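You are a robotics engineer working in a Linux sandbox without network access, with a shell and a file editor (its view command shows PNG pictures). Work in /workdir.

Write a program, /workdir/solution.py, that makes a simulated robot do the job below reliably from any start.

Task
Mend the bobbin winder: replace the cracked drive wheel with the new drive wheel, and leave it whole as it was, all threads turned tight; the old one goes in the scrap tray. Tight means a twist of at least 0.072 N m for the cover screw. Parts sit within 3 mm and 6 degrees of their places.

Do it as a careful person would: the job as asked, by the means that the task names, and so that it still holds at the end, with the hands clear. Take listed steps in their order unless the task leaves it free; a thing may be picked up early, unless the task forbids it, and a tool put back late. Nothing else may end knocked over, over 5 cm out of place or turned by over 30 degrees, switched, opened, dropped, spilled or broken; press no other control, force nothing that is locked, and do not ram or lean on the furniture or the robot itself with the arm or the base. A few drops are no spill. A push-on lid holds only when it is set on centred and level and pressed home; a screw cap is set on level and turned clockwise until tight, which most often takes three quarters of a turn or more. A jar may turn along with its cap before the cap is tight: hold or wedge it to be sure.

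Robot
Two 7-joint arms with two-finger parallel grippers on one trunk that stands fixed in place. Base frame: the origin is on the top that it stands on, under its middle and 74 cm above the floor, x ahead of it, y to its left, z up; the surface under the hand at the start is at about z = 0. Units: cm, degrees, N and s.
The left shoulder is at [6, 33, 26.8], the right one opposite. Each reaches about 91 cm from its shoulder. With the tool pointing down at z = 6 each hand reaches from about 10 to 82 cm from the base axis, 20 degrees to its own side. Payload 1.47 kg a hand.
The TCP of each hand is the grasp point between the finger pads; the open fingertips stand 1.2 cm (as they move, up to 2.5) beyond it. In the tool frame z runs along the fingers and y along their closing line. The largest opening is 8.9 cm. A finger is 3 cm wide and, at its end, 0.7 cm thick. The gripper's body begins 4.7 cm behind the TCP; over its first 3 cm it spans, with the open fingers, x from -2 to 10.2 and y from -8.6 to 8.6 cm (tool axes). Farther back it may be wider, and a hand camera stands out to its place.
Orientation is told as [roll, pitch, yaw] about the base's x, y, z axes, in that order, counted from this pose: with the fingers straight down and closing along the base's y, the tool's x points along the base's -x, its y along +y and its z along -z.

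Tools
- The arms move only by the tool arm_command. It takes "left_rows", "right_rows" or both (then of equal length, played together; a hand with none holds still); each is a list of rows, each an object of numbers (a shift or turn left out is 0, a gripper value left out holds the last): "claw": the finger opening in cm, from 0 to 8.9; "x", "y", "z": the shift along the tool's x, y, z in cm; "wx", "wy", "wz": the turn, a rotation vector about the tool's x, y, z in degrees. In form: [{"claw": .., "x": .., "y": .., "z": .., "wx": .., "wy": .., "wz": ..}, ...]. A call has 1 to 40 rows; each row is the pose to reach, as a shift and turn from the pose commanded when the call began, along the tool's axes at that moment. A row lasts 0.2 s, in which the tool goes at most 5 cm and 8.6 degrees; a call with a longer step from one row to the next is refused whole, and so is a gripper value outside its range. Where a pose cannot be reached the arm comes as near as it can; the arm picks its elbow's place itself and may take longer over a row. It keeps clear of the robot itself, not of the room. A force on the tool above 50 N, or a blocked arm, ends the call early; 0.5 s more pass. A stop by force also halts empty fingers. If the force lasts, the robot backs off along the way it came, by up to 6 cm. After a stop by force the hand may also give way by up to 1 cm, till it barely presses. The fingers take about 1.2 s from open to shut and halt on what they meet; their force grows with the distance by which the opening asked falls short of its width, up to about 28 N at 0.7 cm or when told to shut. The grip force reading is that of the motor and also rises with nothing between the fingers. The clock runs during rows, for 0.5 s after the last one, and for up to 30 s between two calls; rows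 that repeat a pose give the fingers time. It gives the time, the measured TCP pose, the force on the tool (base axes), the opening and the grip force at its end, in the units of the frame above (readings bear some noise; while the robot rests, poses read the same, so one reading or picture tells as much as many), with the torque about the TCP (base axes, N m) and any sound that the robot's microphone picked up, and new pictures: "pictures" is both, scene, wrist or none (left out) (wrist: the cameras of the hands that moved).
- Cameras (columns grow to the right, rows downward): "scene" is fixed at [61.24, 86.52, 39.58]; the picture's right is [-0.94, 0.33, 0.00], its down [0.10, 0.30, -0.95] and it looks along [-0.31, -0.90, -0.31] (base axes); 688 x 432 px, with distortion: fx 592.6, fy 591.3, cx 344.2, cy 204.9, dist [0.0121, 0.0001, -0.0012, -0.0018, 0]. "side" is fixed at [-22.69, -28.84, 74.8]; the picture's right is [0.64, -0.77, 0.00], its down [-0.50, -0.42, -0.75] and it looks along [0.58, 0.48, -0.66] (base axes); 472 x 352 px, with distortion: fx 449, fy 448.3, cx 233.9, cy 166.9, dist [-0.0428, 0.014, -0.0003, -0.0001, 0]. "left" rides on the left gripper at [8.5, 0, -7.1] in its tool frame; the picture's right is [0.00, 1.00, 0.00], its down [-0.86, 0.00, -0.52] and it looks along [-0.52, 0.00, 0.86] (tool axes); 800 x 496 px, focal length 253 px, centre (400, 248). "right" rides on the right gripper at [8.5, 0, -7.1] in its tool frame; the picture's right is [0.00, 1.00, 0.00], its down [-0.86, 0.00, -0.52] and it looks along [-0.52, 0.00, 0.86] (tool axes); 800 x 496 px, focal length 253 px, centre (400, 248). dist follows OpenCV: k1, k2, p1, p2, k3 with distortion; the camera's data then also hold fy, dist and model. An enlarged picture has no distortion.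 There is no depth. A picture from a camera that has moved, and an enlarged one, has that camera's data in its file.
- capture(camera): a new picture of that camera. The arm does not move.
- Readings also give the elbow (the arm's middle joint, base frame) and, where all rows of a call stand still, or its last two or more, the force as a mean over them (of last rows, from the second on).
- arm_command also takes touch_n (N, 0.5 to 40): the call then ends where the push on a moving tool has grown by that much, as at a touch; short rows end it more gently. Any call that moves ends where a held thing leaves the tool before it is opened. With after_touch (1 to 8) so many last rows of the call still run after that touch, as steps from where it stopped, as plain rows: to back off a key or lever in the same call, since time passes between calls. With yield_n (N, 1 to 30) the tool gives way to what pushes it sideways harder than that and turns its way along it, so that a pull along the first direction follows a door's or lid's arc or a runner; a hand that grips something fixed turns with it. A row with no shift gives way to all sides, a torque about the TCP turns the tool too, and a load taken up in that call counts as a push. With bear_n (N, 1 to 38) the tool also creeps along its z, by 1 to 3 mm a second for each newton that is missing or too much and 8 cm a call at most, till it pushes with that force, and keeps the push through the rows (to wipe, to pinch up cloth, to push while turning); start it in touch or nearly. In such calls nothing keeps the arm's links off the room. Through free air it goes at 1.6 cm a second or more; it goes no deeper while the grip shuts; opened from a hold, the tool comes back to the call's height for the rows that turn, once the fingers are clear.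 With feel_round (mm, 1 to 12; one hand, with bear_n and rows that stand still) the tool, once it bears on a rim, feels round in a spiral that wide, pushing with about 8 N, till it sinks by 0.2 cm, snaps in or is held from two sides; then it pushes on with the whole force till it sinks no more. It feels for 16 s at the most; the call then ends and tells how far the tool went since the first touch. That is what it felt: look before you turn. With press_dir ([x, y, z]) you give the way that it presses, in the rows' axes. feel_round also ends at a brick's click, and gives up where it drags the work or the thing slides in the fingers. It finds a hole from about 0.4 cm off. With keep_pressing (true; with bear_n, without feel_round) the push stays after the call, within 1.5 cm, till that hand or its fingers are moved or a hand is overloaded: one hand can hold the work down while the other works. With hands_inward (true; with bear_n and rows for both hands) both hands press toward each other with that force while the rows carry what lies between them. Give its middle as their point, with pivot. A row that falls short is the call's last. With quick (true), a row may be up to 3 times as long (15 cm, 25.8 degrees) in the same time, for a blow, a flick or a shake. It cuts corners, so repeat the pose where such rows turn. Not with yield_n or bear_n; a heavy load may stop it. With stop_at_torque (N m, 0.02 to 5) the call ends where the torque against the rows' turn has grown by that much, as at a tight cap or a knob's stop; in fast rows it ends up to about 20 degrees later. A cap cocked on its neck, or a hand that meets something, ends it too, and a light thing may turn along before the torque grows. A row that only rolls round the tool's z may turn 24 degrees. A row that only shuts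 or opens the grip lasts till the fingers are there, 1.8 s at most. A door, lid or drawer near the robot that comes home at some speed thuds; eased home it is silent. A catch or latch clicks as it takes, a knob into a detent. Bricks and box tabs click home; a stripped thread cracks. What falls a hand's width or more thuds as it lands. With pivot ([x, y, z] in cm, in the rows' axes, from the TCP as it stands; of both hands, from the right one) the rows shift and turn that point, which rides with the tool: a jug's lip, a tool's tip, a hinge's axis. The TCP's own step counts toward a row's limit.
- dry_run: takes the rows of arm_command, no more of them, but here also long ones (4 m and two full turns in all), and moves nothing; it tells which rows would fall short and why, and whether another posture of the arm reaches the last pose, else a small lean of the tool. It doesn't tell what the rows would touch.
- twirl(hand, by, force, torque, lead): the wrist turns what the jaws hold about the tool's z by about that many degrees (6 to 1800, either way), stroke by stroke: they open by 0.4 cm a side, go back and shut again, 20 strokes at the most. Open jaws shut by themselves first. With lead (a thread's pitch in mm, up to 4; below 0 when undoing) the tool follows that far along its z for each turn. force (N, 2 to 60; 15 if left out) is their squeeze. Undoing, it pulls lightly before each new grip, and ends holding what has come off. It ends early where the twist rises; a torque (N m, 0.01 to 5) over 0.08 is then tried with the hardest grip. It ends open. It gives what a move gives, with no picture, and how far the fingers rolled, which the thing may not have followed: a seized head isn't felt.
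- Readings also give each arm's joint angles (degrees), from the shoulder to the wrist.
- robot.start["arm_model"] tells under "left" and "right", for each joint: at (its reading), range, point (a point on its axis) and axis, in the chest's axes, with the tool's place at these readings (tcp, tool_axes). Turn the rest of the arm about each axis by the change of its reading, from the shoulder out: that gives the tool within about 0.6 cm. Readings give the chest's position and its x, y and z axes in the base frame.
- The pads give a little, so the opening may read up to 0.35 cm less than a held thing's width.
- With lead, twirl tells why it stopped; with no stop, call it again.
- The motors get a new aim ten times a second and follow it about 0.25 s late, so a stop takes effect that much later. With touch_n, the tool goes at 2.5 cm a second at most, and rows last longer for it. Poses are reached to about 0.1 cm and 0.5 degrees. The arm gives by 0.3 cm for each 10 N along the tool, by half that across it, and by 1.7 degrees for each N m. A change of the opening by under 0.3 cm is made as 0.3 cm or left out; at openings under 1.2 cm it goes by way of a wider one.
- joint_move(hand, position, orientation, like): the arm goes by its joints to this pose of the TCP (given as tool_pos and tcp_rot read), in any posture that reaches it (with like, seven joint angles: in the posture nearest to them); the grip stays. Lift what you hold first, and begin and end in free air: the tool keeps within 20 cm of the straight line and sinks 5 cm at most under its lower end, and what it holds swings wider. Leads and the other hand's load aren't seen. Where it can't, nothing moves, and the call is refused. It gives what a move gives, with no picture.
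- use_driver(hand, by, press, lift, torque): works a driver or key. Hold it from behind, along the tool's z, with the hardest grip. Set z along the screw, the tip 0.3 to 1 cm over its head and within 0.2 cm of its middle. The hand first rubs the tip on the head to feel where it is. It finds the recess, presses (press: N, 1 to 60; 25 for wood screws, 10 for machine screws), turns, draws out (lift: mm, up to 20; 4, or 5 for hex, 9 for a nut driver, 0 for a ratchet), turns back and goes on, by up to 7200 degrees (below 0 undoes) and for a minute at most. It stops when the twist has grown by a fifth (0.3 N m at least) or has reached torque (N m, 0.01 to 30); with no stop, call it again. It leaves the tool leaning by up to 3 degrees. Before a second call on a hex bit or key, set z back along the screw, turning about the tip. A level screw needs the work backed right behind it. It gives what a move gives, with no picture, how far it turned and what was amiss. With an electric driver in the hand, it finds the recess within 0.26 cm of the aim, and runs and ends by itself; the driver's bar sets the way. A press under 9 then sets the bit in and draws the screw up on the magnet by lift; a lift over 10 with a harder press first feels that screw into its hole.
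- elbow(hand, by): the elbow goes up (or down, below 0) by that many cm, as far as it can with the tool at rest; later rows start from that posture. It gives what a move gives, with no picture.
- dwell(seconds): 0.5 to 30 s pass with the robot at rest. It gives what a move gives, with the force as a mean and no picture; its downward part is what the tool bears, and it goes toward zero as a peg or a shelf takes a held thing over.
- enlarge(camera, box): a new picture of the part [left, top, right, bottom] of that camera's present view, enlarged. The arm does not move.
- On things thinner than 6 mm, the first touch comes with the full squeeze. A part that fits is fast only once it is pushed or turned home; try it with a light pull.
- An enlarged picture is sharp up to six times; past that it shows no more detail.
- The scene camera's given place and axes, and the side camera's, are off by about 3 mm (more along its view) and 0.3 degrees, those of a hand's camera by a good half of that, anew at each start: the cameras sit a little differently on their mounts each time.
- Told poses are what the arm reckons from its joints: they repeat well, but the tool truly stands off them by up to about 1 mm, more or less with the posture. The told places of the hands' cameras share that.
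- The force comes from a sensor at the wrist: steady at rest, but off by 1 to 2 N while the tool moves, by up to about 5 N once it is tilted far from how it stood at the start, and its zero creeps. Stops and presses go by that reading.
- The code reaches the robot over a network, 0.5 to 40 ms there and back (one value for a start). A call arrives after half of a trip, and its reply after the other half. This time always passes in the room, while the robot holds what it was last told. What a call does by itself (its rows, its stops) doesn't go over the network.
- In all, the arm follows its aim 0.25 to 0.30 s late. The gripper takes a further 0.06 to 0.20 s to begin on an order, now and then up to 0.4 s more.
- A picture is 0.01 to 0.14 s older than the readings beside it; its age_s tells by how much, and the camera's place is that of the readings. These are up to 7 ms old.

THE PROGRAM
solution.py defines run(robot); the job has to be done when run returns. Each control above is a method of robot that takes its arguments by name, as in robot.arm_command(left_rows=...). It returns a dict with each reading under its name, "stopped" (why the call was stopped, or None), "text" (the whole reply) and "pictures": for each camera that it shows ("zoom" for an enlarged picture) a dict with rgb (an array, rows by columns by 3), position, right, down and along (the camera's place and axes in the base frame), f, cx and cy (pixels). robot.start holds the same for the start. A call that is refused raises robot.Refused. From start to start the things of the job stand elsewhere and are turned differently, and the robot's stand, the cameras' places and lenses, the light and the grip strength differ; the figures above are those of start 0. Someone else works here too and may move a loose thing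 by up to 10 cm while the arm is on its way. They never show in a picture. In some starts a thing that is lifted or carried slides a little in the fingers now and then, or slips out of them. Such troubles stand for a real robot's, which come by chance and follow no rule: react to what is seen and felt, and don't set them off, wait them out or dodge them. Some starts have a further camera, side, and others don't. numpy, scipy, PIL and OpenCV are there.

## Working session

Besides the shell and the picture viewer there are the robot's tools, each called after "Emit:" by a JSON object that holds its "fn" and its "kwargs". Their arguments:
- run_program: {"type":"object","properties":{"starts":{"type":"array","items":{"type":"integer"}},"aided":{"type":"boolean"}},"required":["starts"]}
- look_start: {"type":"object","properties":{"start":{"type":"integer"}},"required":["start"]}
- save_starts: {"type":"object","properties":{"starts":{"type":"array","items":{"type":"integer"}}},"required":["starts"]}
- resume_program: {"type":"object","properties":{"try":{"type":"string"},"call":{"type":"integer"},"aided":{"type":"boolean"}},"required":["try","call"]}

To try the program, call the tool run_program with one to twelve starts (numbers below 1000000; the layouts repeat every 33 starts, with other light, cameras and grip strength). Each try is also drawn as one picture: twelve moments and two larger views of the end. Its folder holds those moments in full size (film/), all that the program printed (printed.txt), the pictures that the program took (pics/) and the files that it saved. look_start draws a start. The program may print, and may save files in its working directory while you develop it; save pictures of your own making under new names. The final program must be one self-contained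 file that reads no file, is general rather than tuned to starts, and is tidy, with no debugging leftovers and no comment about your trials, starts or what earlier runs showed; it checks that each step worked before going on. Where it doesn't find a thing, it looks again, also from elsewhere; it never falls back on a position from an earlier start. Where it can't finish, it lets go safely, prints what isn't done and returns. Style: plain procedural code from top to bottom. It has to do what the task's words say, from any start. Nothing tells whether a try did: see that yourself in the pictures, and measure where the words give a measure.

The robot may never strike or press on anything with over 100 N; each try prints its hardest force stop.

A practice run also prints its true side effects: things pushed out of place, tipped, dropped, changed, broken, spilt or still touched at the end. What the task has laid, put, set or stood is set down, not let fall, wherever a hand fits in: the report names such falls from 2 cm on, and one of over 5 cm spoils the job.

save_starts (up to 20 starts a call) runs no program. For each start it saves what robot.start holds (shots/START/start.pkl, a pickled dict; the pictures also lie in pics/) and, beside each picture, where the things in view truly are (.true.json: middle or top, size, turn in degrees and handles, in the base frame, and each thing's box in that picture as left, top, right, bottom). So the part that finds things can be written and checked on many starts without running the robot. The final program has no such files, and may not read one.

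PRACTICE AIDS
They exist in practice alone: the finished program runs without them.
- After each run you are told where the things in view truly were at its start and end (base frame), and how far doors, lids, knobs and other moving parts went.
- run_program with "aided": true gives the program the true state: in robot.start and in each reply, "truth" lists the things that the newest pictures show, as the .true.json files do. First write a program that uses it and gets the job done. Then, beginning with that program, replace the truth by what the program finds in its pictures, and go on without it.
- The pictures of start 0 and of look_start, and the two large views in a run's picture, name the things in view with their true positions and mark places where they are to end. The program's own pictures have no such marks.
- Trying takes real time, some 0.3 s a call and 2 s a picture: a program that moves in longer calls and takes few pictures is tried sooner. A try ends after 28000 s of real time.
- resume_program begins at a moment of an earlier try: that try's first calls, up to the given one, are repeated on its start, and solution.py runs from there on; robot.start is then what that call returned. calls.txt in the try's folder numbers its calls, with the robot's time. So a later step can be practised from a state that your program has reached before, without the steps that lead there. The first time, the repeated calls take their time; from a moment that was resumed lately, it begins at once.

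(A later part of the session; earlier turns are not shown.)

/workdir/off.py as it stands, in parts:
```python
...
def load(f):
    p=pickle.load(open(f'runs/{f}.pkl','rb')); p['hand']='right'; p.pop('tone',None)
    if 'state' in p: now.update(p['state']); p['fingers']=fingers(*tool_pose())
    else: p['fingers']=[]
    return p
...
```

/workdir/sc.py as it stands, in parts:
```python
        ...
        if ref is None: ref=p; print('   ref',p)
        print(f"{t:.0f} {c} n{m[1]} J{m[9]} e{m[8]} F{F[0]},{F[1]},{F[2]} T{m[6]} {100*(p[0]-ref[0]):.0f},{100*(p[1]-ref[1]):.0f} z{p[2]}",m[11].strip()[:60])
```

```bash
cd /workdir && python3 sc.py 034_start4 90 395
```

```text
   ref [ 57.18 -30.65   5.21]
102 #99 n10 J41 e54 F0,0,-1 T-0.01 0,0 z5.21 
104.5 #103 MEAS [ 23.43 -25.39   0.01] 7.6 [8.83, 8.84] [19.2 -25.9 8.0] 7.0 0 [28.0 -24.8 8.0] 7.0 0
   hold 015_driver 0.92 [-0.02 0.03 -0.07 -0.33 -0.13 -0. ]
   ref [ 27.83 -24.84  10.04]
106 #107 n1 J6 e49 F0,0,0 T-0.01 0,0 z10.04 
108 #110 n7 J44 e49 F-1,0,8 T-0.01 5,7 z8.64 
111 #111 n8 J-104 e45 F-1,-1,9 T-0.02 8,8 z8.58 
116 #112 n23 J117 e48 F0,-1,6 T-0.01 7,7 z8.57 
119 #113 n12 J-104 e45 F-1,-2,8 T-0.02 12,5 z8.62 
124 #114 n23 J117 e48 F-2,0,9 T-0.03 8,9 z8.72 
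127 #115 n12 J-105 e46 F-1,0,6 T-0.02 12,8 z8.66 
132 #116 n23 J116 e48 F-1,0,6 T-0.01 12,10 z8.63 
135 #117 n12 J-107 e46 F-2,-1,9 T-0.02 15,7 z8.71 
140 #118 n23 J115 e48 F-2,0,6 T-0.01 10,10 z8.68 
143 #119 n12 J-108 e46 F-2,-1,9 T-0.03 13,6 z8.75 
148 #120 n23 J114 e47 F-3,0,7 T-0.01 9,11 z8.74 
151 #121 n12 J-108 e47 F-2,-1,9 T-0.02 12,8 z8.81 
156 #122 n23 J113 e47 F-2,0,9 T-0.02 12,14 z8.88 
159 #123 n12 J-109 e47 F-2,-1,7 T-0.02 17,5 z8.85 
165 #124 n23 J112 e47 F-2,2,6 T-0.02 11,13 z8.84 
168 #125 n12 J-110 e47 F-2,0,7 T-0.02 13,9 z8.9 
173 #126 n23 J111 e47 F-3,0,9 T-0.02 14,10 z9.01 
176 #127 n12 J-111 e47 F-2,0,7 T-0.02 16,11 z8.9 
177 #128 n6 J-111 e47 F0,0,0 T-0.02 13,0 z9.57 
   hold 016_driver 0.95 [ 0.1 -0.07 -0.1 0.44 1.23 -0. ]
179.1 #130 STEP driver undo ('second screw',)
183.4 #135 MEAS [ 23.56 -25.37   0.01] 7.6 [9.32, 8.8] [19.2 -25.9 8.0] 8.0 0 [28.0 -24.8 8.5] -26.0 0
   hold 018_driver 0.94 [-0.03 0.04 0.01 -0.13 -0.14 0. ]
   ref [ 19.13 -25.93   9.95]
185 #139 n1 J2 e40 F0,0,0 T0.0 0,0 z9.95 
188 #144 n7 J35 e39 F-2,0,9 T-0.02 10,-1 z8.62 
190 #145 n8 J-95 e35 F-1,0,9 T-0.03 15,1 z8.55 
196 #146 n23 J110 e35 F-2,0,7 T-0.03 7,9 z8.54 
199 #147 n12 J-86 e33 F-2,-1,10 T-0.03 16,-2 z8.61 
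204 #148 n23 J111 e35 F-2,1,9 T-0.03 9,9 z8.71 
207 #149 n12 J-86 e33 F-1,-1,7 T-0.03 15,-4 z8.64 
212 #150 n23 J109 e34 F-2,1,7 T-0.03 9,12 z8.62 
215 #151 n12 J-87 e33 F-2,-1,9 T-0.04 18,-1 z8.69 
216 #152 n1 J-85 e33 F-1,-1,7 T-0.01 18,0 z8.69 
221 #153 n23 J110 e35 F-3,1,9 T-0.03 12,13 z8.78 
224 #154 n12 J-87 e33 F-1,0,8 T-0.04 19,1 z8.69 
225 #155 n1 J-85 e33 F-2,-1,8 T-0.04 19,-1 z8.69 
225 #156 n1 J-82 e33 F-1,-1,8 T-0.02 18,-2 z8.69 
231 #157 n23 J110 e35 F-2,1,9 T-0.04 12,10 z8.81 
234 #158 n12 J-86 e33 F-1,-1,8 T-0.04 19,-2 z8.7 
234 #159 n1 J-84 e33 F-2,-1,8 T-0.03 18,-1 z8.7 
239 #160 n23 J109 e35 F-4,1,10 T-0.04 13,12 z8.83 
242 #161 n12 J-87 e33 F-1,0,9 T-0.05 24,-1 z8.72 
243 #162 n1 J-86 e33 F-1,-1,7 T-0.02 22,-2 z8.72 
248 #163 n23 J109 e35 F-2,0,12 T-0.03 29,2 z8.99 
250 #164 n4 J44 e39 F-2,1,11 T-0.04 34,7 z9.01 
251 #165 n4 J-22 e39 F-3,-1,14 T-0.03 37,7 z9.04 
253 #166 n4 J-87 e33 F-1,0,15 T-0.04 41,10 z9.04 
253 #167 n1 J-85 e33 F-1,0,15 T-0.03 42,8 z9.04 
258 #168 n23 J110 e35 F-3,2,10 T-0.05 13,19 z8.83 
262 #169 n12 J-87 e33 F-2,-1,9 T-0.05 25,-2 z8.76 
262 #170 n1 J-85 e33 F-1,0,7 T-0.03 25,-1 z8.76 
268 #171 n23 J108 e35 F-2,0,13 T-0.05 32,5 z9.03 
269 #172 n4 J43 e40 F-2,0,12 T-0.05 33,6 z9.05 
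270 #173 n4 J-23 e39 F-3,0,14 T-0.02 38,11 z9.05 
272 #174 n4 J-88 e33 F-1,-1,15 T-0.04 43,2 z9.07 
272 #175 n1 J-86 e34 F-1,-1,15 T-0.02 44,-1 z9.07 
278 #176 n23 J109 e35 F-2,0,12 T-0.05 36,-2 z9.06 
279 #177 n4 J43 e39 F-1,0,14 T-0.05 43,9 z9.05 
280 #178 n4 J-22 e39 F-2,1,14 T-0.03 45,21 z9.08 
282 #179 n4 J-88 e33 F0,1,14 T-0.04 51,11 z9.03 
282 #180 n1 J-86 e33 F0,0,14 T-0.04 49,9 z9.03 
283 #181 n1 J-84 e34 F0,0,14 T-0.03 49,9 z9.03 
285 #182 n6 J-84 e34 F0,0,-1 T-0.04 27,0 z9.33 
   hold 019_driver 0.98 [ 0.16 -0.08 -0.26 0.15 1.87 -0. ]
286.6 #184 MISHAP <run_path>.Mishap: the screwdriver does not drive the second screw
286.6 #186 TRUE [19.2 -26.0 8.5] 27.0 0 [28.0 -24.8 8.5] -26.0 0
293.2 #193 MEAS [ 23.55 -25.35   0.01] 7.6 [9.36, 9.35] [19.2 -26.0 8.5] 27.0 0 [28.0 -24.8 8.5] -26.0 0
   hold 021_driver 0.92 [-0.03 0.02 0. -0.08 -0.13 0. ]
   ref [ 19.21 -26.04  10.54]
295 #197 n1 J-4 e41 F0,0,0 T-0.03 0,0 z10.54 
298 #202 n7 J27 e41 F-2,-1,8 T-0.03 4,11 z9.11 
300 #203 n8 J-103 e31 F-2,-2,9 T-0.04 3,15 z9.12 
302 #204 n6 J-103 e31 F0,0,0 T-0.04 -4,9 z9.59 
   hold 022_driver 0.95 [ 0.07 0.02 0.01 0.07 0.31 -0. ]
303.9 #206 STEP driver seat ()
308 #209 n15 J-14 e52 F0,0,-1 T-0.03 3804,-462 z7.98 
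309 #212 n1 J-15 e52 F0,0,0 T-0.03 3804,-460 z6.52 
   hold 024_driver 0.86 [-0.03 -0.02 -0.03 -0.03 -0.25 0. ]
311 #214 n1 J-16 e52 F0,0,-1 T-0.03 3806,-455 z5.05 
316 #216 n24 J-18 e50 F0,0,1 T-0.03 3806,-454 z0.57 stopped in row 24 (right hand): TOUCH
   hold 025_driver 0.91 [-0.02 0.09 0.06 2.32 -0.1 0. ]
319.5 #219 STEP cover park ()
323.2 #224 MEAS [ 23.53 -25.36   0.01] 7.5 [9.31, 9.32] [19.2 -25.9 8.5] -152.0 0 [28.0 -24.8 8.5] -26.0 0
   ref [ 23.53 -25.37   6.  ]
332 #232 n14 J22 e48 F1,0,-2 T-0.03 0,0 z6.0 stopped in row 3 (right hand): TOUCH
333 #233 n1 J22 e48 F-2,-1,-1 T-0.05 1,1 z5.95 
334.8 #236 MISHAP <run_path>.Mishap: the cover does not come free
334.8 #238 TRUE [19.2 -26.0 8.5] -152.0 0 [27.9 -24.9 8.5] -26.0 0
338.7 #240 STEP driver undo ('first screw',)
   ref [ 57.14 -30.6    5.24]
351 #251 n10 J-2 e55 F0,0,0 T-0.03 0,0 z5.24 
354.1 #255 MEAS [ 23.44 -25.4    0.01] 7.4 [9.44, 9.32] [19.2 -26.0 8.5] -152.0 0 [27.9 -24.9 8.5] -26.0 0
   hold 030_driver 0.92 [ 0.11 -0.03 -0.05 0.21 0.09 -0. ]
   ref [ 27.8  -24.77  10.68]
356 #259 n1 J9 e49 F0,0,0 T-0.02 0,0 z10.68 
358 #262 n7 J46 e50 F-2,-1,4 T-0.01 3,-8 z8.98 
360 #263 n8 J-102 e44 F-2,-1,5 T-0.02 -3,1 z9.0 
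365 #264 n23 J118 e48 F-2,-2,9 T-0.02 10,2 z9.11 
368 #265 n12 J-102 e44 F-2,-2,8 T-0.03 -1,-4 z9.0 
374 #266 n23 J118 e48 F0,0,0 T-0.03 -8,-7 z8.55 
376 #267 n4 J44 e50 F0,0,0 T-0.03 -5,0 z8.65 
377 #268 n4 J-30 e49 F0,0,0 T-0.03 3,-3 z8.61 
378 #269 n4 J-103 e44 F0,-1,0 T-0.02 8,-3 z8.7 
384 #270 n23 J117 e48 F0,0,0 T-0.02 0,2 z8.68 
385 #271 n4 J43 e50 F0,0,0 T-0.02 -5,1 z8.65 
386 #272 n4 J-31 e49 F0,-1,-1 T-0.03 2,-4 z8.74 
388 #273 n4 J-104 e45 F0,0,0 T-0.03 -4,0 z8.61 
390 #274 n6 J-104 e45 F0,0,0 T-0.02 2,-9 z9.58 
   hold 031_driver 0.89 [ 0.05 0.02 -0.21 -0.2 0.03 0. ]
391.3 #276 MISHAP <run_path>.Mishap: the screwdriver does not drive the first screw
391.3 #278 TRUE [19.2 -26.0 8.5] -152.0 0 [28.1 -24.5 8.7] 50.0 69
```

```bash
cd /workdir && sed -i "s/ \['hardest press.*//" /dev/null; for r in 7 18 14; do echo == $r; awk '/STEP cover seat/{f=1} /STEP driver tighten/{f=0} f' runs/034_start$r/log.txt | grep -v ' fit ' | grep -v OFF | sed -E "s/ \['hardest.*//; s/array//g; s/  */ /g; s/, / /g; s/'//g" | awk '/touch_n: 4/{f=1} f' | sed -E 's/r ([0-9]+) (\{[^}]*\})? ?\[[^]]*\] (\[[^]]*\])/\1 \2 \3/; s/ w [^ ]* el [^ ]* J7 [^ ]*//' | cut -c1-140; done; grep -h -m1 -B3 'hardest' runs/034_start*/log.txt | sed -E "s/array//g; s/  */ /g; s/, / /g; s/'//g" | cut -c1-330
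```

```text
== 7
 365.5 #256 27 {touch_n: 4} [0.3 0.0 155.0] F [-0.5 -0.2 0.0] T 0.02 (held ([ 31.91 -13.  6.83])) 
 365.5 #259 POSTS [ 0.08 -0.03 -0.43] [-0.08 0.09 -0.42] [1.82 1.98] [0 0]
 366.5 #260 1  [0.3 0.0 155.0] F [-0.2 -0.4 0.0] T 0.02 (held ([ 31.89 -13.01 6.57])) 
 366.5 #263 POSTS [ 0.1 -0.02 -0.19] [-0.06 0.09 -0.18] [1.83 1.94] [0 0]
 368.1 #264 4 {touch_n: 3} [0.3 0.0 155.0] F [-0.5 -0.3 -0.3] T 0.02 (held ([ 31.92 -13.01 6.23])) 
 368.1 #267 POSTS [ 0.1 -0.03 0.16] [-0.06 0.08 0.16] [1.8 1.95] [0 0]
 369.5 #268 3 {touch_n: 12} [0.3 -0.1 155.1] F [0.6 0.5 -2.3] T 0.08 (held ([ 31.88 -13.02 6. ])) stopped in row 3 (right hand): TOUCH 
 370.9 #269 4 {touch_n: 7} [0.2 0.3 155.0] F [-1.6 -0.8 4.8] T -0.02 (held ([ 31.99 -12.93 5.47])) 
 372.5 #270 1  [0.2 0.3 154.9] F [-0.6 -0.4 0.3] T 0.03 
 373.4 #271 2  [-0.1 0.1 155.5] F [-0.2 -0.3 0.2] T 0.03 
== 18
 370.1 #321 27 {touch_n: 4} [0.0 -0.1 -105.6] F [-0.1 -0.3 -1.0] T 0.0 (held ([ 28.15 -20.95 6.82])) 
 370.1 #324 POSTS [ 0.14 0.06 -0.36] [ 0.05 -0.08 -0.37] [1.96 1.89] [0 0]
 371.1 #325 1  [0.0 -0.1 -105.6] F [-0.3 -0.2 -0.6] T -0.01 (held ([ 28.25 -21.  6.61])) 
 371.1 #328 POSTS [ 0.07 0.12 -0.14] [-0.04 -0.02 -0.15] [1.97 1.93] [0 0]
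 372.0 #329 1  [0.0 -0.1 -105.6] F [-0.4 -0.2 -0.8] T 0.0 (held ([ 28.3  -20.93 6.71])) 
 372.0 #332 POSTS [-0. 0.02 -0.2 ] [-0.12 -0.11 -0.26] [1.97 1.96] [0 0]
 373.0 #333 1  [0.0 -0.1 -105.0] F [-0.4 -0.2 -1.0] T -0.01 (held ([ 28.13 -20.94 6.63])) 
 373.0 #336 POSTS [ 0.08 0.12 -0.17] [ 0.05 -0.05 -0.17] [1.95 1.93] [0 0]
 374.0 #337 1  [0.0 -0.1 -105.0] F [-0.5 -0.1 -0.9] T -0.01 (held ([ 28.28 -20.9  6.61])) 
 374.0 #340 POSTS [ 0. 0.02 -0.14] [-0.03 -0.14 -0.17] [1.97 1.94] [0 0]
 375.0 #341 1  [0.0 -0.1 -105.1] F [-0.1 -0.2 -1.0] T -0.01 (held ([ 28.18 -21.  6.59])) 
 375.0 #344 POSTS [ 0.07 0.12 -0.1 ] [ 0.02 -0.05 -0.14] [2. 1.93] [0 0]
 376.4 #345 3 {touch_n: 3} [0.0 -0.1 -105.0] F [0.1 0.0 -1.0] T -0.01 (held ([ 28.17 -20.99 6.34])) 
 376.4 #348 POSTS [0.07 0.11 0.12] [ 0.06 -0.05 0.11] [1.85 1.9 ] [0 0]
 378.0 #349 4 {touch_n: 12} [0.0 -0.1 -105.1] F [-0.1 -0.1 -0.9] T 0.0 (held ([ 28.18 -21.01 5.69])) 
 379.4 #350 3 {touch_n: 7} [0.0 -0.2 -105.1] F [-0.6 0.2 0.4] T -0.01 (held ([ 28.22 -20.94 5.55])) stopped in row 3 (right hand): TOUCH
 380.7 #351 1  [0.0 -0.2 -105.1] F [-0.2 0.1 -0.2] T 0.0 
 381.6 #352 2  [0.1 -0.1 -105.1] F [-0.3 0.1 -0.1] T -0.01 
== 14
 466.3 #341 27 {touch_n: 4} [0.0 -0.1 177.7] F [-0.7 -0.4 -1.5] T 0.01 (held ([20.48 -8.47 6.81])) 
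 466.3 #344 POSTS [ 0.14 -0.03 -0.35] [-0.04 -0.03 -0.35] [1.58 1.78] [0 0]
 467.4 #345 1  [0.0 -0.1 177.7] F [-0.5 0.0 -1.3] T 0.01 (held ([20.49 -8.48 6.7 ])) 
 467.4 #348 POSTS [ 0.07 -0.02 -0.24] [-0.14 -0.03 -0.24] [1.6 1.89] [0 0]
 469.1 #349 4 {touch_n: 3} [0.0 -0.1 177.7] F [-0.6 0.1 -1.4] T 0.0 (held ([20.49 -8.46 6.27])) 
 469.1 #352 POSTS [ 0.13 -0.03 0.19] [-0.02 -0.04 0.18] [1.58 1.81] [0 0]
 470.9 #353 4 {touch_n: 12} [0.0 -0.1 177.7] F [-0.5 0.2 -1.1] T 0.0 (held ([20.5  -8.48 5.61])) 
 472.1 #354 3 {touch_n: 7} [0.0 0.0 177.7] F [-0.9 0.0 -0.4] T 0.01 (held ([20.53 -8.44 5.54])) stopped in row 3 (right hand): TOUCH 
 473.3 #355 1  [0.0 0.0 177.7] F [-0.6 0.0 -0.9] T 0.01 
 474.5 #356 2  [-0.1 0.0 177.7] F [-0.8 0.0 -1.2] T 0.0 
 637.6 #456 fit 068_winder [0. 0. 0.] {winder: 0.87 new wheel: 0.0 body: 0.91 cover: 0.71 collar: 0.86 first screw: 0.79 second screw: 0.79 all: 0.81} (winder ([-0.08 -0.03 0.  0.  -0.  0.06])) (cover ([ 0.01 0.01 0.02 0.  0.  -0.08])) (collar ([-0.02 -0.03 0.02]))
 637.6 #456 measured winder True [ 34.61 -17.92 0.01] -35.5 [8.8 8.81] [(in winder [37.0 -19.8 5.5] -36.0 0) (ive wheel [34.6 -18.0 6.9] 73.0 0) (eel cover [34.7 -18.0 6.9] -36.0 0) (bobbin [33.7 -35.9 0.6] -56.0 0) (ver screw [31.0 -15.4 8.0] -130.0 0) (ver screw [38.2 -20.6 8.0] -36.0 0) (in collar [34.6 -18.0 9.0] -5.0 0) (iv
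 638.9 #457 r 2 [34.65 -17.86 12.25] [0.2 -0.2 -160.1] F [0.5 -0.1 0.3] T 0.01 w 1.32 el 56 J7 12 
 640.6 #458 r 14 {bear_n: 38} [34.65 -17.88 11.99] [0.1 -0.5 -160.2] F [0.5 -0.1 0.8] T 0.01 w 1.2 el 56 J7 12 stopped in row 7 (right hand): the force on the tool passed its limit at 60 N (the readings are from after the stop); the commanded pose is now the me [stops so far: 1 the hardest at 60 N]
--
 306.0 #229 elbow [27.4 -52.59 19.91]
 306.0 #229 MISHAP <run_path>.Mishap: the right arm cannot reach down there
 306.0 #231 truth [(in winder [27.3 -23.9 5.5] -105.0 0) (ive wheel [9.7 -16.5 1.1] -28.0 0) (eel cover [32.1 13.0 1.5] -120.0 0) (bobbin [33.1 -8.1 0.6] -85.0 0) (ver screw [34.3 16.8 2.5] 49.0 0) (ver screw [29.9 9.2 2.5] 38.0 0) (in collar [36.2 -47.2 0.5] -57.0 0) (ive wheel [21.0 -2.6 1.5] -95.0 0) (crap tray [20.9 -2.6 1.1
 307.4 #232 r 1 [10.79 -16.83 7.63] [2.6 -0.5 -100.4] F [-1.1 0.0 -0.6] T 0.0 w 6.41 el 20 J7 47 [the right forearm leant on something up to 20 N hardest press of base trunk or arm so far: 60 N stops so far: 3]sed: couldn't edit /dev/null: not a regular file
```

```bash
cd /workdir && python3 - <<'EOF'
import glob,re,numpy as np
for f in sorted(glob.glob('runs/03[24]_start*/log.txt'))+sorted(glob.glob('runs/028_start*/log.txt')):
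    first=None;step='';out=[]
    for l in open(f):
        if 'STEP' in l: step=l
        if 'measured winder' in l:
            s=[(np.array(eval(a)),float(b)) for a,b in re.findall(r"ver screw', (\[.*?\]), (\S+),",l)]
            if len(s)==2 and first is None: first=s
            if 'cover park' in step and len(s)==2:
                out.append([ (int((y-min(first,key=lambda q:np.linalg.norm(q[0]-p))[1]+180)%360-180)) for p,y in s])
        if 'does not come free' in l: out.append('STUCK')
    print(f[5:16],out)
EOF
```

```text
032_start10 [[156, 115]]
032_start13 [[74, 149]]
032_start2/ []
032_start5/ [[120, 104]]
034_start1/ [[128, -137], 'STUCK']
034_start11 [[-81, 9]]
034_start12 [[111, 101], 'STUCK']
034_start14 [[95, -86], 'STUCK']
034_start15 []
034_start16 [[55, -37]]
034_start18 [[169, 157]]
034_start3/ [[135, 102]]
034_start4/ [[-159, -33], 'STUCK']
034_start6/ [[113, 83]]
034_start7/ [[104, 107]]
034_start9/ [[95, 172]]
028_start2/ []
028_start5/ [[-148, 14], 'STUCK']
028_start50 [[128, 120]]
028_start8/ [[152, 167]]
```

```bash
cd /workdir && sed -i "s/m\[11\].strip()\[:60\]/m[11].split(\"['hard\")[0].strip()[:40]/" sc.py; python3 sc.py 034_start14 474 625 | grep -vE ' n1 ' ; python3 - <<'EOF'
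import glob,pickle,numpy as np
d=[]
for f in sorted(glob.glob('/workdir/runs/03[24]_start*/*first_screw.pkl')):
    p=pickle.load(open(f,'rb'))
    s=[np.array(t['centre']) for t in p['truth'] if 'cover screw' in t['name']]
    if len(s)==2: d.append(np.linalg.norm((s[0]-s[1])[:2]))
print(len(d),np.mean(d),np.std(d),np.round(d,2))
print([t for t in p['truth'] if 'screw' in t['name']][0])
EOF
```

```text
474.5 #357 STEP driver tighten ('first screw',)
   ref [ 42.37 -25.01   5.23]
486 #368 n10 J5 e56 F-1,0,-2 T0.0 0,0 z5.23 
488.6 #372 MEAS [20.46 -8.47  0.03] -4.3 [9.09, 9.25] [15.8 -7.5 8.0] 126.0 1 [24.9 -8.8 8.5] -71.0 0
   hold 061_driver 0.92 [ 0.05 0.09 -0.03 -0.46 0.19 0. ]
   ref [24.95 -8.8  10.36]
494 #379 n7 J-49 e55 F-3,-1,10 T0.01 -4,17 z9.1 
496 #380 n8 J113 e54 F-3,-2,10 T0.02 -8,1 z9.06 
501 #381 n23 J-128 e54 F-2,-2,8 T0.01 -5,7 z9.05 
504 #382 n12 J114 e54 F-2,-2,7 T0.0 -8,0 z8.85 
509 #383 n23 J-128 e53 F-2,-2,7 T0.0 -11,8 z8.96 
512 #384 n12 J114 e54 F-3,0,4 T0.01 -14,-1 z8.82 
517 #385 n23 J-127 e53 F-1,-1,4 T0.01 -10,5 z8.8 
520 #386 n12 J115 e54 F-3,0,4 T0.02 -16,5 z8.75 
526 #387 n23 J-127 e53 F-2,-1,4 T0.01 -13,7 z8.74 
529 #388 n12 J115 e54 F-3,0,4 T0.02 -15,3 z8.68 
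534 #389 n23 J-126 e53 F-2,-1,4 T0.01 -12,3 z8.67 
537 #390 n12 J116 e54 F-3,0,3 T0.01 -12,5 z8.61 
542 #391 n23 J-126 e53 F-2,-1,5 T0.0 -9,9 z8.59 
545 #392 n12 J116 e54 F-2,0,4 T0.01 -15,5 z8.54 
550 #393 n23 J-126 e53 F-1,-1,5 T0.0 -10,9 z8.53 
553 #394 n10 J62 e54 F-2,0,3 T0.01 -10,3 z8.46 
562 #400 n23 J-125 e53 F-2,0,4 T0.01 -9,8 z8.45 
579 #419 n6 J33 e54 F0,0,-2 T0.01 -7,0 z9.06 
   hold 062_driver 0.9 [-0.05 -0.01 -0.07 0.16 -0.02 -0. ]
581.1 #421 STEP driver tighten ('second screw',)
583.3 #425 MEAS [20.47 -8.46  0.03] -4.9 [8.68, 9.29] [16.0 -7.8 8.0] 132.0 5 [24.9 -8.8 8.0] -89.0 0
   hold 064_driver 0.89 [ 0.01 0. -0.01 -0.06 -0.06 0. ]
   ref [16.09 -8.09 10.52]
588 #432 n7 J-32 e52 F-1,0,1 T0.01 0,11 z8.81 
591 #433 n8 J122 e50 F-2,2,0 T0.02 -10,-4 z8.71 
596 #434 n23 J-109 e51 F-1,0,1 T0.02 2,1 z8.79 
599 #435 n12 J123 e51 F-6,-2,0 T0.02 -53,-15 z8.51 
601 #436 n6 J123 e50 F0,0,-2 T0.01 3,2 z9.53 
   hold 065_driver 0.98 [-0.23 0.12 -0.03 -0.64 -1.36 -0. ]
602.4 #438 MISHAP <run_path>.Mishap: the screwdriver does not drive the second screw
602.4 #440 TRUE [16.0 -7.8 8.0] 133.0 6 [24.9 -8.8 8.0] -88.0 0
607.6 #446 MEAS [20.47 -8.44  0.04] -4.7 [8.73, 8.9] [16.0 -7.8 8.0] 133.0 6 [24.9 -8.8 8.0] -88.0 0
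   hold 067_driver 0.98 [-0.01 -0.01 0. 0.1 -0.14 0. ]
   ref [16.06 -8.14 10.15]
613 #453 n7 J-48 e52 F-3,-1,8 T0.01 4,21 z8.83 
615 #454 n8 J109 e51 F-3,-1,3 T0.02 -12,17 z8.52 
620 #455 n23 J-123 e50 F-1,-2,11 T0.01 11,28 z8.83 
623 #456 n12 J109 e52 F-3,-2,6 T0.04 -11,19 z8.53 
58 8.874507736878385 0.060246738210023715 [8.8  8.79 8.79 8.85 8.79 8.86 8.79 8.79 8.85 8.79 8.88 8.88 8.92 8.88
 8.92 8.88 8.85 8.85 8.85 8.77 8.91 8.82 8.91 8.85 8.8  8.88 8.88 8.8
 8.83 8.93 8.93 8.93 8.93 8.93 8.91 8.91 8.81 8.9  8.91 8.91 8.93 8.83
 8.93 8.81 8.81 8.81 8.81 8.99 8.99 8.99 8.91 8.91 8.91 8.91 8.96 8.96
 8.96 8.96]
{'name': 'cover screw', 'centre': [18.1, -13.8, 8.8], 'size': [0.9, 0.9, 1.6], 'yaw': 20.0, 'tilt': 0, 'foot_top_z': [8.0, 9.6]}
```

```bash
cd /workdir && python3 sc.py 034_start12 95 400 | grep -vE 'hold|ref' | cut -d' ' -f2- | cut -c1-90 | sed -E 's/ e[0-9]+ / /' | paste - - | column -t -s$'\t' | cut -c1-170
```

```text
bash: column: command not found
```

```bash
cd /workdir && cat build.sh && wc src/*.py dev.py && cat src/p1.py
```

```text
#!/bin/bash
# ./build.sh [dev [extra python]]
cd /workdir; cat src/p1.py src/p2.py src/p3.py src/p4.py > solution.py
if [ -n "$1" ]; then cat dev.py >> solution.py; echo "$2" >> solution.py; fi
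python3 -m py_compile solution.py && wc -l solution.py
  273  1716 11828 src/p1.py
  237  1607 12495 src/p2.py
  244  1385 10690 src/p3.py
  672  3637 29211 src/p4.py
   92   680  5565 dev.py
 1518  9025 69789 total
"""Mend the bobbin winder: take it apart, swap the drive wheel, and put it together again.

The right hand does the work and looks with its own camera before every grasp and every fit.
The left hand holds the winder down while the collar is pulled. Units: cm, degrees, N, N m.
A pose is a pair of a position and a rotation matrix in the base frame.
"""
import itertools

import cv2
import numpy as np
from scipy.spatial.transform import Rotation

UP = np.array([0.0, 0.0, 1.0])
ZERO = np.zeros(3)
LEVEL = np.eye(3)
DOWN = np.diag([-1.0, 1.0, -1.0])
BASE = {'left': np.array([6.0, 33.0, 0.0]), 'right': np.array([6.0, -33.0, 0.0])}
LENS_PLACE = np.array([8.5, 0.0, -7.1])
LENS_AXES = np.array([[0.0, -0.856, -0.517], [1.0, 0.0, 0.0], [0.0, -0.517, 0.856]])

SPINDLE_TIP = 11.04
SCREWS = {'first screw': 4.4, 'second screw': -4.4}
THREAD = 6 * 360
SEAT = {'old wheel': 5.82, 'new wheel': 5.82, 'cover': 5.5, 'collar': 8.54, 'bobbin': 9.39, 'driver': 0.5}
HEAD_TIGHT, HEAD_FREE = 8.8, 9.25    # heights of a screw's top
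RECESS, SCREW_LENGTH = 0.32, 1.6
PRESS, LIFT = 0.33, 0.62            # how far the tip is aimed under a recess's floor, and over it between strokes
POST_TOP = 8.12
STAND_TOP = 3.98
TRAY_FLOOR = 0.4
TIGHT = 0.15                        # the twist to reach: twice what counts as tight
GOOD_MATCH, FAIR_MATCH = 0.65, 0.45   # shares of a thing's edges that a picture has to show
FIXED = (0, 0, 0, 0, 0, 0)
TRIES = 6
LOOKOUTS = [(0, 32), (50, 32), (-35, 32), (25, 48), (75, 36, -40), (10, 24)]
NUDGES = [ZERO, (0.5, 0, 0), (-0.5, 0, 0), (0, 0.5, 0), (0, -0.5, 0)]

now = {}                # the newest readings, and the robot itself
aim = {}                # the pose last commanded to each hand
where = {}              # for each thing, what it rests on or is held by, and its pose on that
views = []              # the first wide pictures of the table
bit = {}                # where the screwdriver's tip works, and how it is turned
unwound = dict.fromkeys(SCREWS, 0)      # how far each screw is turned out, at least
mount = np.zeros(6)     # how the right camera sits off its told place: shift, then turn
mount_slack = np.full(6, 0.2)


class Mishap(Exception):
    """A step did not work out."""


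# ---------------------------------------------------------------- geometry

def unit(v):
    return v / np.linalg.norm(v, axis=-1, keepdims=True)


def turn(vector):
    return Rotation.from_rotvec(vector, degrees=True).as_matrix()


def rotvec(matrix):
    return Rotation.from_matrix(matrix).as_rotvec(degrees=True)


def spin(angle):
    return turn([0, 0, angle])


def wrap(angle):
    return (angle + 180) % 360 - 180


def heading(v):
    return np.degrees(np.arctan2(v[1], v[0]))


def span(a, b):
    """Distance between two points, seen from above."""
    return float(np.hypot(a[0] - b[0], a[1] - b[1]))


def at_height(p, z):
    return np.array([p[0], p[1], z], float)


def attitude(yaw, lean=0.0):
    """Tool axes with the fingers down, leaned about their closing line."""
    return spin(yaw) @ turn([0, lean, 0]) @ DOWN


def yaw_of(axes):
    return heading(axes[:, 1]) - 90


def fingertip(width):
    """How far the fingertips stand beyond the TCP at this opening."""
    return np.sqrt(5.5 ** 2 - (width / 2 - 0.9) ** 2) - 3.0


def compose(a, b):
    return a[0] + a[1] @ b[0], a[1] @ b[1]


def inverse(a):
    return -a[0] @ a[1], a[1].T


def raised(pose, by):
    return pose[0] + by * UP, pose[1]


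def tool_pose(hand='right'):
    axes = Rotation.from_euler('xyz', now[hand + '_tcp_rot'], degrees=True).as_matrix() @ DOWN
    return np.array(now[hand + '_tool_pos'], float), axes


def pose_of(name, changes=()):
    """A thing's pose in the base frame, with trial changes to it and to what it rests on."""
    if name in ('table', 'hand'):
        return tool_pose() if name == 'hand' else (ZERO, LEVEL)
    support, at, axes = where[name]
    if name in changes:
        at, axes = at + changes[name][:3], turn(changes[name][3:]) @ axes
    return compose(pose_of(support, changes), (at, axes))


def attach(name, support, pose=None):
    """Note that a thing now rests on this support, at this pose in the base frame."""
    where[name] = (support, *compose(inverse(pose_of(support)), pose or pose_of(name)))


def family(name):
    """A thing and all that rests on it."""
    return [name] + [member for other in where if where[other][0] == name for member in family(other)]


def in_hand():
    return next((name for name in where if where[name][0] == 'hand'), None)


# ---------------------------------------------------------------- shapes of the things

def lathe(at, axes, profile, rings=(), sides=()):
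    """A round solid; rings (r, z, points) and sides (r, z0, z1, points) are its visible edges."""
    return dict(at=at, axes=axes, profile=np.array(profile, float), rings=rings, sides=sides)


def block(at, axes, low, high, edges=False):
    return dict(at=at, axes=axes, low=np.array(low, float), high=np.array(high, float), edges=edges)


def bobbin(at, axes):
    profile = [(1.283, 0), (1.283, 0.14), (1.177, 0.141), (1.177, 1.069), (1.283, 1.07), (1.283, 1.16)]
    rings = [(1.283, 0.14, 40), (1.283, 1.07, 40), (1.283, 1.161, 50), (0.314, 1.161, 20)]
    return [lathe(at, axes, profile, rings)]


def collar(at, axes):
    profile = [(1.511, 0.02), (1.511, 0.826), (1.465, 0.889)]
    rings = [(1.511, 0.02, 50), (1.511, 0.826, 50), (1.465, 0.89, 30), (0.305, 0.89, 24)]
    return [lathe(at, axes, profile, rings, [(1.511, 0.2, 0.7, 3)])]


def wheel(at, axes):
    profile = [(2, 0), (2.2, 0.2), (2.2, 0.7), (2, 0.9), (0.9, 0.911), (0.9, 2), (0.8, 2.1)]
    rings = [(2.2, 0.2, 50), (2.2, 0.7, 30), (1.712, 0.912, 60), (0.8, 2.101, 20), (0.433, 2.101, 24)]
    return [lathe(at, axes, profile, rings, [(0.9, 1.1, 1.9, 4)])]


def cover(at, axes):
    return [block(at, axes, [-5.41, -2.9, 0], [5.41, 2.9, 2.9], True),
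            lathe(at, axes, [(0.48, 2.8), (0.48, 2.9)], [(0.48, 2.901, 16)])]


def screw(at, axes):
    """A screw's head, with its origin in the middle of the top face."""
    rings = [(0.44, -0.09, 26), (0.345, 0.001, 22), (0.28, 0.001, 22)]
    return [lathe(at, axes, [(0.44, -0.38), (0.44, -0.09), (0.345, 0)], rings, [(0.44, -0.35, -0.12, 4)])]


def driver(at, axes):
    """The screwdriver, with its origin at the tip."""
    profile = [(0.06, 0), (0.24, 0.35), (0.24, 1.1), (0.3, 1.413), (0.3, 6.969), (0.59, 6.97),
               (1.257, 7.471), (1.257, 14.1), (1.1, 14.45)]
    rings = [(0.3, 1.413, 30), (1.257, 7.471, 50), (1.103, 14.451, 50)]
    return [lathe(at, axes, profile, rings, [(0.3, 1.6, 6, 20), (1.292, 7.9, 13.7, 14)])]


def stand(at, axes):
    """The screwdriver's stand, with its origin on the table under the screwdriver's hole."""
    holes = [lathe(at + x * axes[:, 0], axes, [(r, 3.9), (r, STAND_TOP)], [(r, STAND_TOP + 0.001, 24)])
             for x, r in ((0, 0.376), (-3.5, 0.312), (-6, 0.312))]
    return [block(at, axes, [-7.49, -2.48, 0], [2.5, 2.48, STAND_TOP], True), *holes]


def winder(at, axes):
    """The bare winder's works, with the origin on the table under the spindle."""
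    spindle = lathe(at, axes, [(0.415, 5.5), (0.415, 8.51), (0.283, 8.56), (0.283, 10.94), (0.183, SPINDLE_TIP)],
                    [(0.283, 10.94, 24), (0.183, SPINDLE_TIP + 0.001, 16), (0.415, 8.51, 16)], [(0.283, 8.8, 10.7, 10)])
    posts = [lathe(at + x * axes[:, 0], axes, [(0.55, 5.5), (0.55, 8.02), (0.45, POST_TOP)],
                   [(0.245, POST_TOP + 0.001, 20), (0.55, 8.02, 20)], [(0.55, 6, 7.8, 4)]) for x in SCREWS.values()]
    pinion = lathe(at + 2.755 * axes[:, 0], axes, [(0.495, 5.5), (0.495, 6.8), (0.355, 6.96)], [(0.355, 6.961, 14)])
    return [spindle, *posts, pinion]


def body(at, axes):
    """The winder's body: a box whose rounded top edges show as outlines against the table."""
    rims = [lathe(at + axes @ start, axes @ turn(swing), [(0.5, 0), (0.5, length)], sides=[(0.5, 1, length - 1, n)])
            for start, swing, length, n in (([-6.5, 5.5, 5], [0, 90, 0], 19, 24), ([-6.5, -5.5, 5], [0, 90, 0], 19, 24),
                                            ([-6.5, 5.5, 5], [90, 0, 0], 11, 12), ([12.5, 5.5, 5], [90, 0, 0], 11, 12))]
    return [*rims, block(at, axes, [-7, -6, 0], [13, 6, 5]), block(at, axes, [-6.5, -5.5, 0], [12.5, 5.5, 5.49])]


def fingers(at, axes):
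    half, tip = now['right_width'] / 2, fingertip(now['right_width']) + 0.05
    return [block(at, axes, [-1.55, half - 0.05, -5], [1.55, half + 1.3, tip]),
            block(at, axes, [-1.55, -half - 1.3, -5], [1.55, 0.05 - half, tip])]


SHAPE = {'bobbin': bobbin, 'collar': collar, 'old wheel': wheel, 'new wheel': wheel, 'cover': cover,
         'first screw': screw, 'second screw': screw, 'driver': driver, 'stand': stand,
         'winder': winder, 'body': body}

# How each thing looks from above: patches of (colour, height, middle, half size, from, to), where
# from and to bound the distance from the rectangle of that half size.
ROUND = (0, 0)
SIGNS = {
    'winder': [('cream', 5.5, (3, 0), (10, 6), -1.6, -0.3), ('table', 5.5, (3, 0), (10, 6), 0.4, 2),
               ('red', 5.6, (10.2, 3), ROUND, -1, 1.4)],
    'tray': [('red', 1.6, ROUND, (5.5, 4.5), -2.5, 0), ('not red', 1.6, ROUND, (5.5, 4.5), 0.4, 1.5),
             ('table', 1.6, ROUND, (5.5, 4.5), 0.4, 2.5)],
    'stand': [('yellow', 15, ROUND, ROUND, -1, 1.1), ('yellow', 8.3, ROUND, ROUND, -1, 1.1),
              ('wood', STAND_TOP, (-2.5, 0), (5, 2.5), -3, 0),
              ('table', STAND_TOP, (-2.5, 0), (5, 2.5), 0.4, 2)],
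    'leaflet': [('table', 0, (0, -1.5), (21, 1.4), -2, 0), ('not table', 0, (0, 1.5), (21, 1.4), -2, 0),
                ('not table', 0, (0, 9.6), (21, 9.6), -10, 0), ('table', 0, (0, 9.6), (21, 9.6), 0, 3)],
    'new wheel': [('dark', 0.7, ROUND, ROUND, 1.7, 2.2), ('not table', 0.9, ROUND, ROUND, -1, 2),
                  ('not dark', 1.3, ROUND, ROUND, -1, 1.4), ('table', 0.6, ROUND, ROUND, 2.6, 3.4)],
    'old wheel': [('wood', 0.8, ROUND, ROUND, 1.7, 2.2), ('not red', 1.3, ROUND, ROUND, -1, 1.4),
                  ('not wood', 0.6, ROUND, ROUND, 2.6, 3.4)],
    'cover': [('grey', 2.9, ROUND, (5.4, 2.9), -2, 0), ('not grey', 2.9, ROUND, (5.4, 2.9), 0.2, 1),
              ('table', 2.9, ROUND, (5.4, 2.9), 1, 2.5)],
    'driver': [('yellow', 1.3, ROUND, (3.5, 1.1), -2, 0), ('not yellow', 1.3, ROUND, (3.7, 1.3), 0.3, 1.2)],
    'collar': [('blue', 0.8, ROUND, ROUND, 0.5, 1.5), ('not blue', 0.6, ROUND, ROUND, 1.8, 2.5)],
    'bobbin': [('not table', 1.1, ROUND, ROUND, 0.4, 1.25), ('not blue', 1.1, ROUND, ROUND, -1, 1.25),
               ('table', 0.7, ROUND, ROUND, 1.7, 2.5)],
}
HEADINGS = {'winder': range(0, 360, 4), 'tray': range(0, 180, 6), 'stand': range(0, 360, 8),
            'leaflet': range(0, 360, 3), 'cover': range(0, 180, 4), 'driver': range(0, 180, 4)}


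# The room that each thing takes: boxes of (middle, half size, height).
BULK = {
    'winder': [((3, 0), (10, 6), 5.5), (ROUND, (0.3, 0.3), SPINDLE_TIP), (ROUND, (5, 0.6), 8.2)],
    'body': [((10.2, 3), (0.4, 0.4), 11), ((10.2, -3), (1, 1), 9.5)],
    'cover': [(ROUND, (5.4, 2.9), 3.4)],
    'collar': [(ROUND, (1.4, 1.4), 0.9)],
    'bobbin': [(ROUND, (1.2, 1.2), 1.2)],
    'old wheel': [(ROUND, (2, 2), 2.1)],
    'new wheel': [(ROUND, (2, 2), 2.1)],
    'driver': [(ROUND, (1.3, 1.3), 14.6)],
    'stand': [((-2.5, 0), (5, 2.5), STAND_TOP), ((-2.5, 0), (7.5, 1.5), 0.7)],
    'tray': [(ROUND, (5.5, 4.5), 2.2)],
    'leaflet': [((0, 9.65), (21, 9.65), 26.5)],
    'wall': [((0, 50), (200, 50), 200)],
}

# How each thing is held: its width, the fingertips' height over its foot, and the opening beforehand.
GRIP = {'bobbin': (2.56, 0.22, 4.6), 'collar': (3.0, 0.16, 4.8), 'cover': (5.8, 1.0, 8.0),
        'old wheel': (1.8, 1.1, 3.4), 'new wheel': (1.8, 1.1, 3.4), 'driver': (2.6, 9.8, 5.0)}
```

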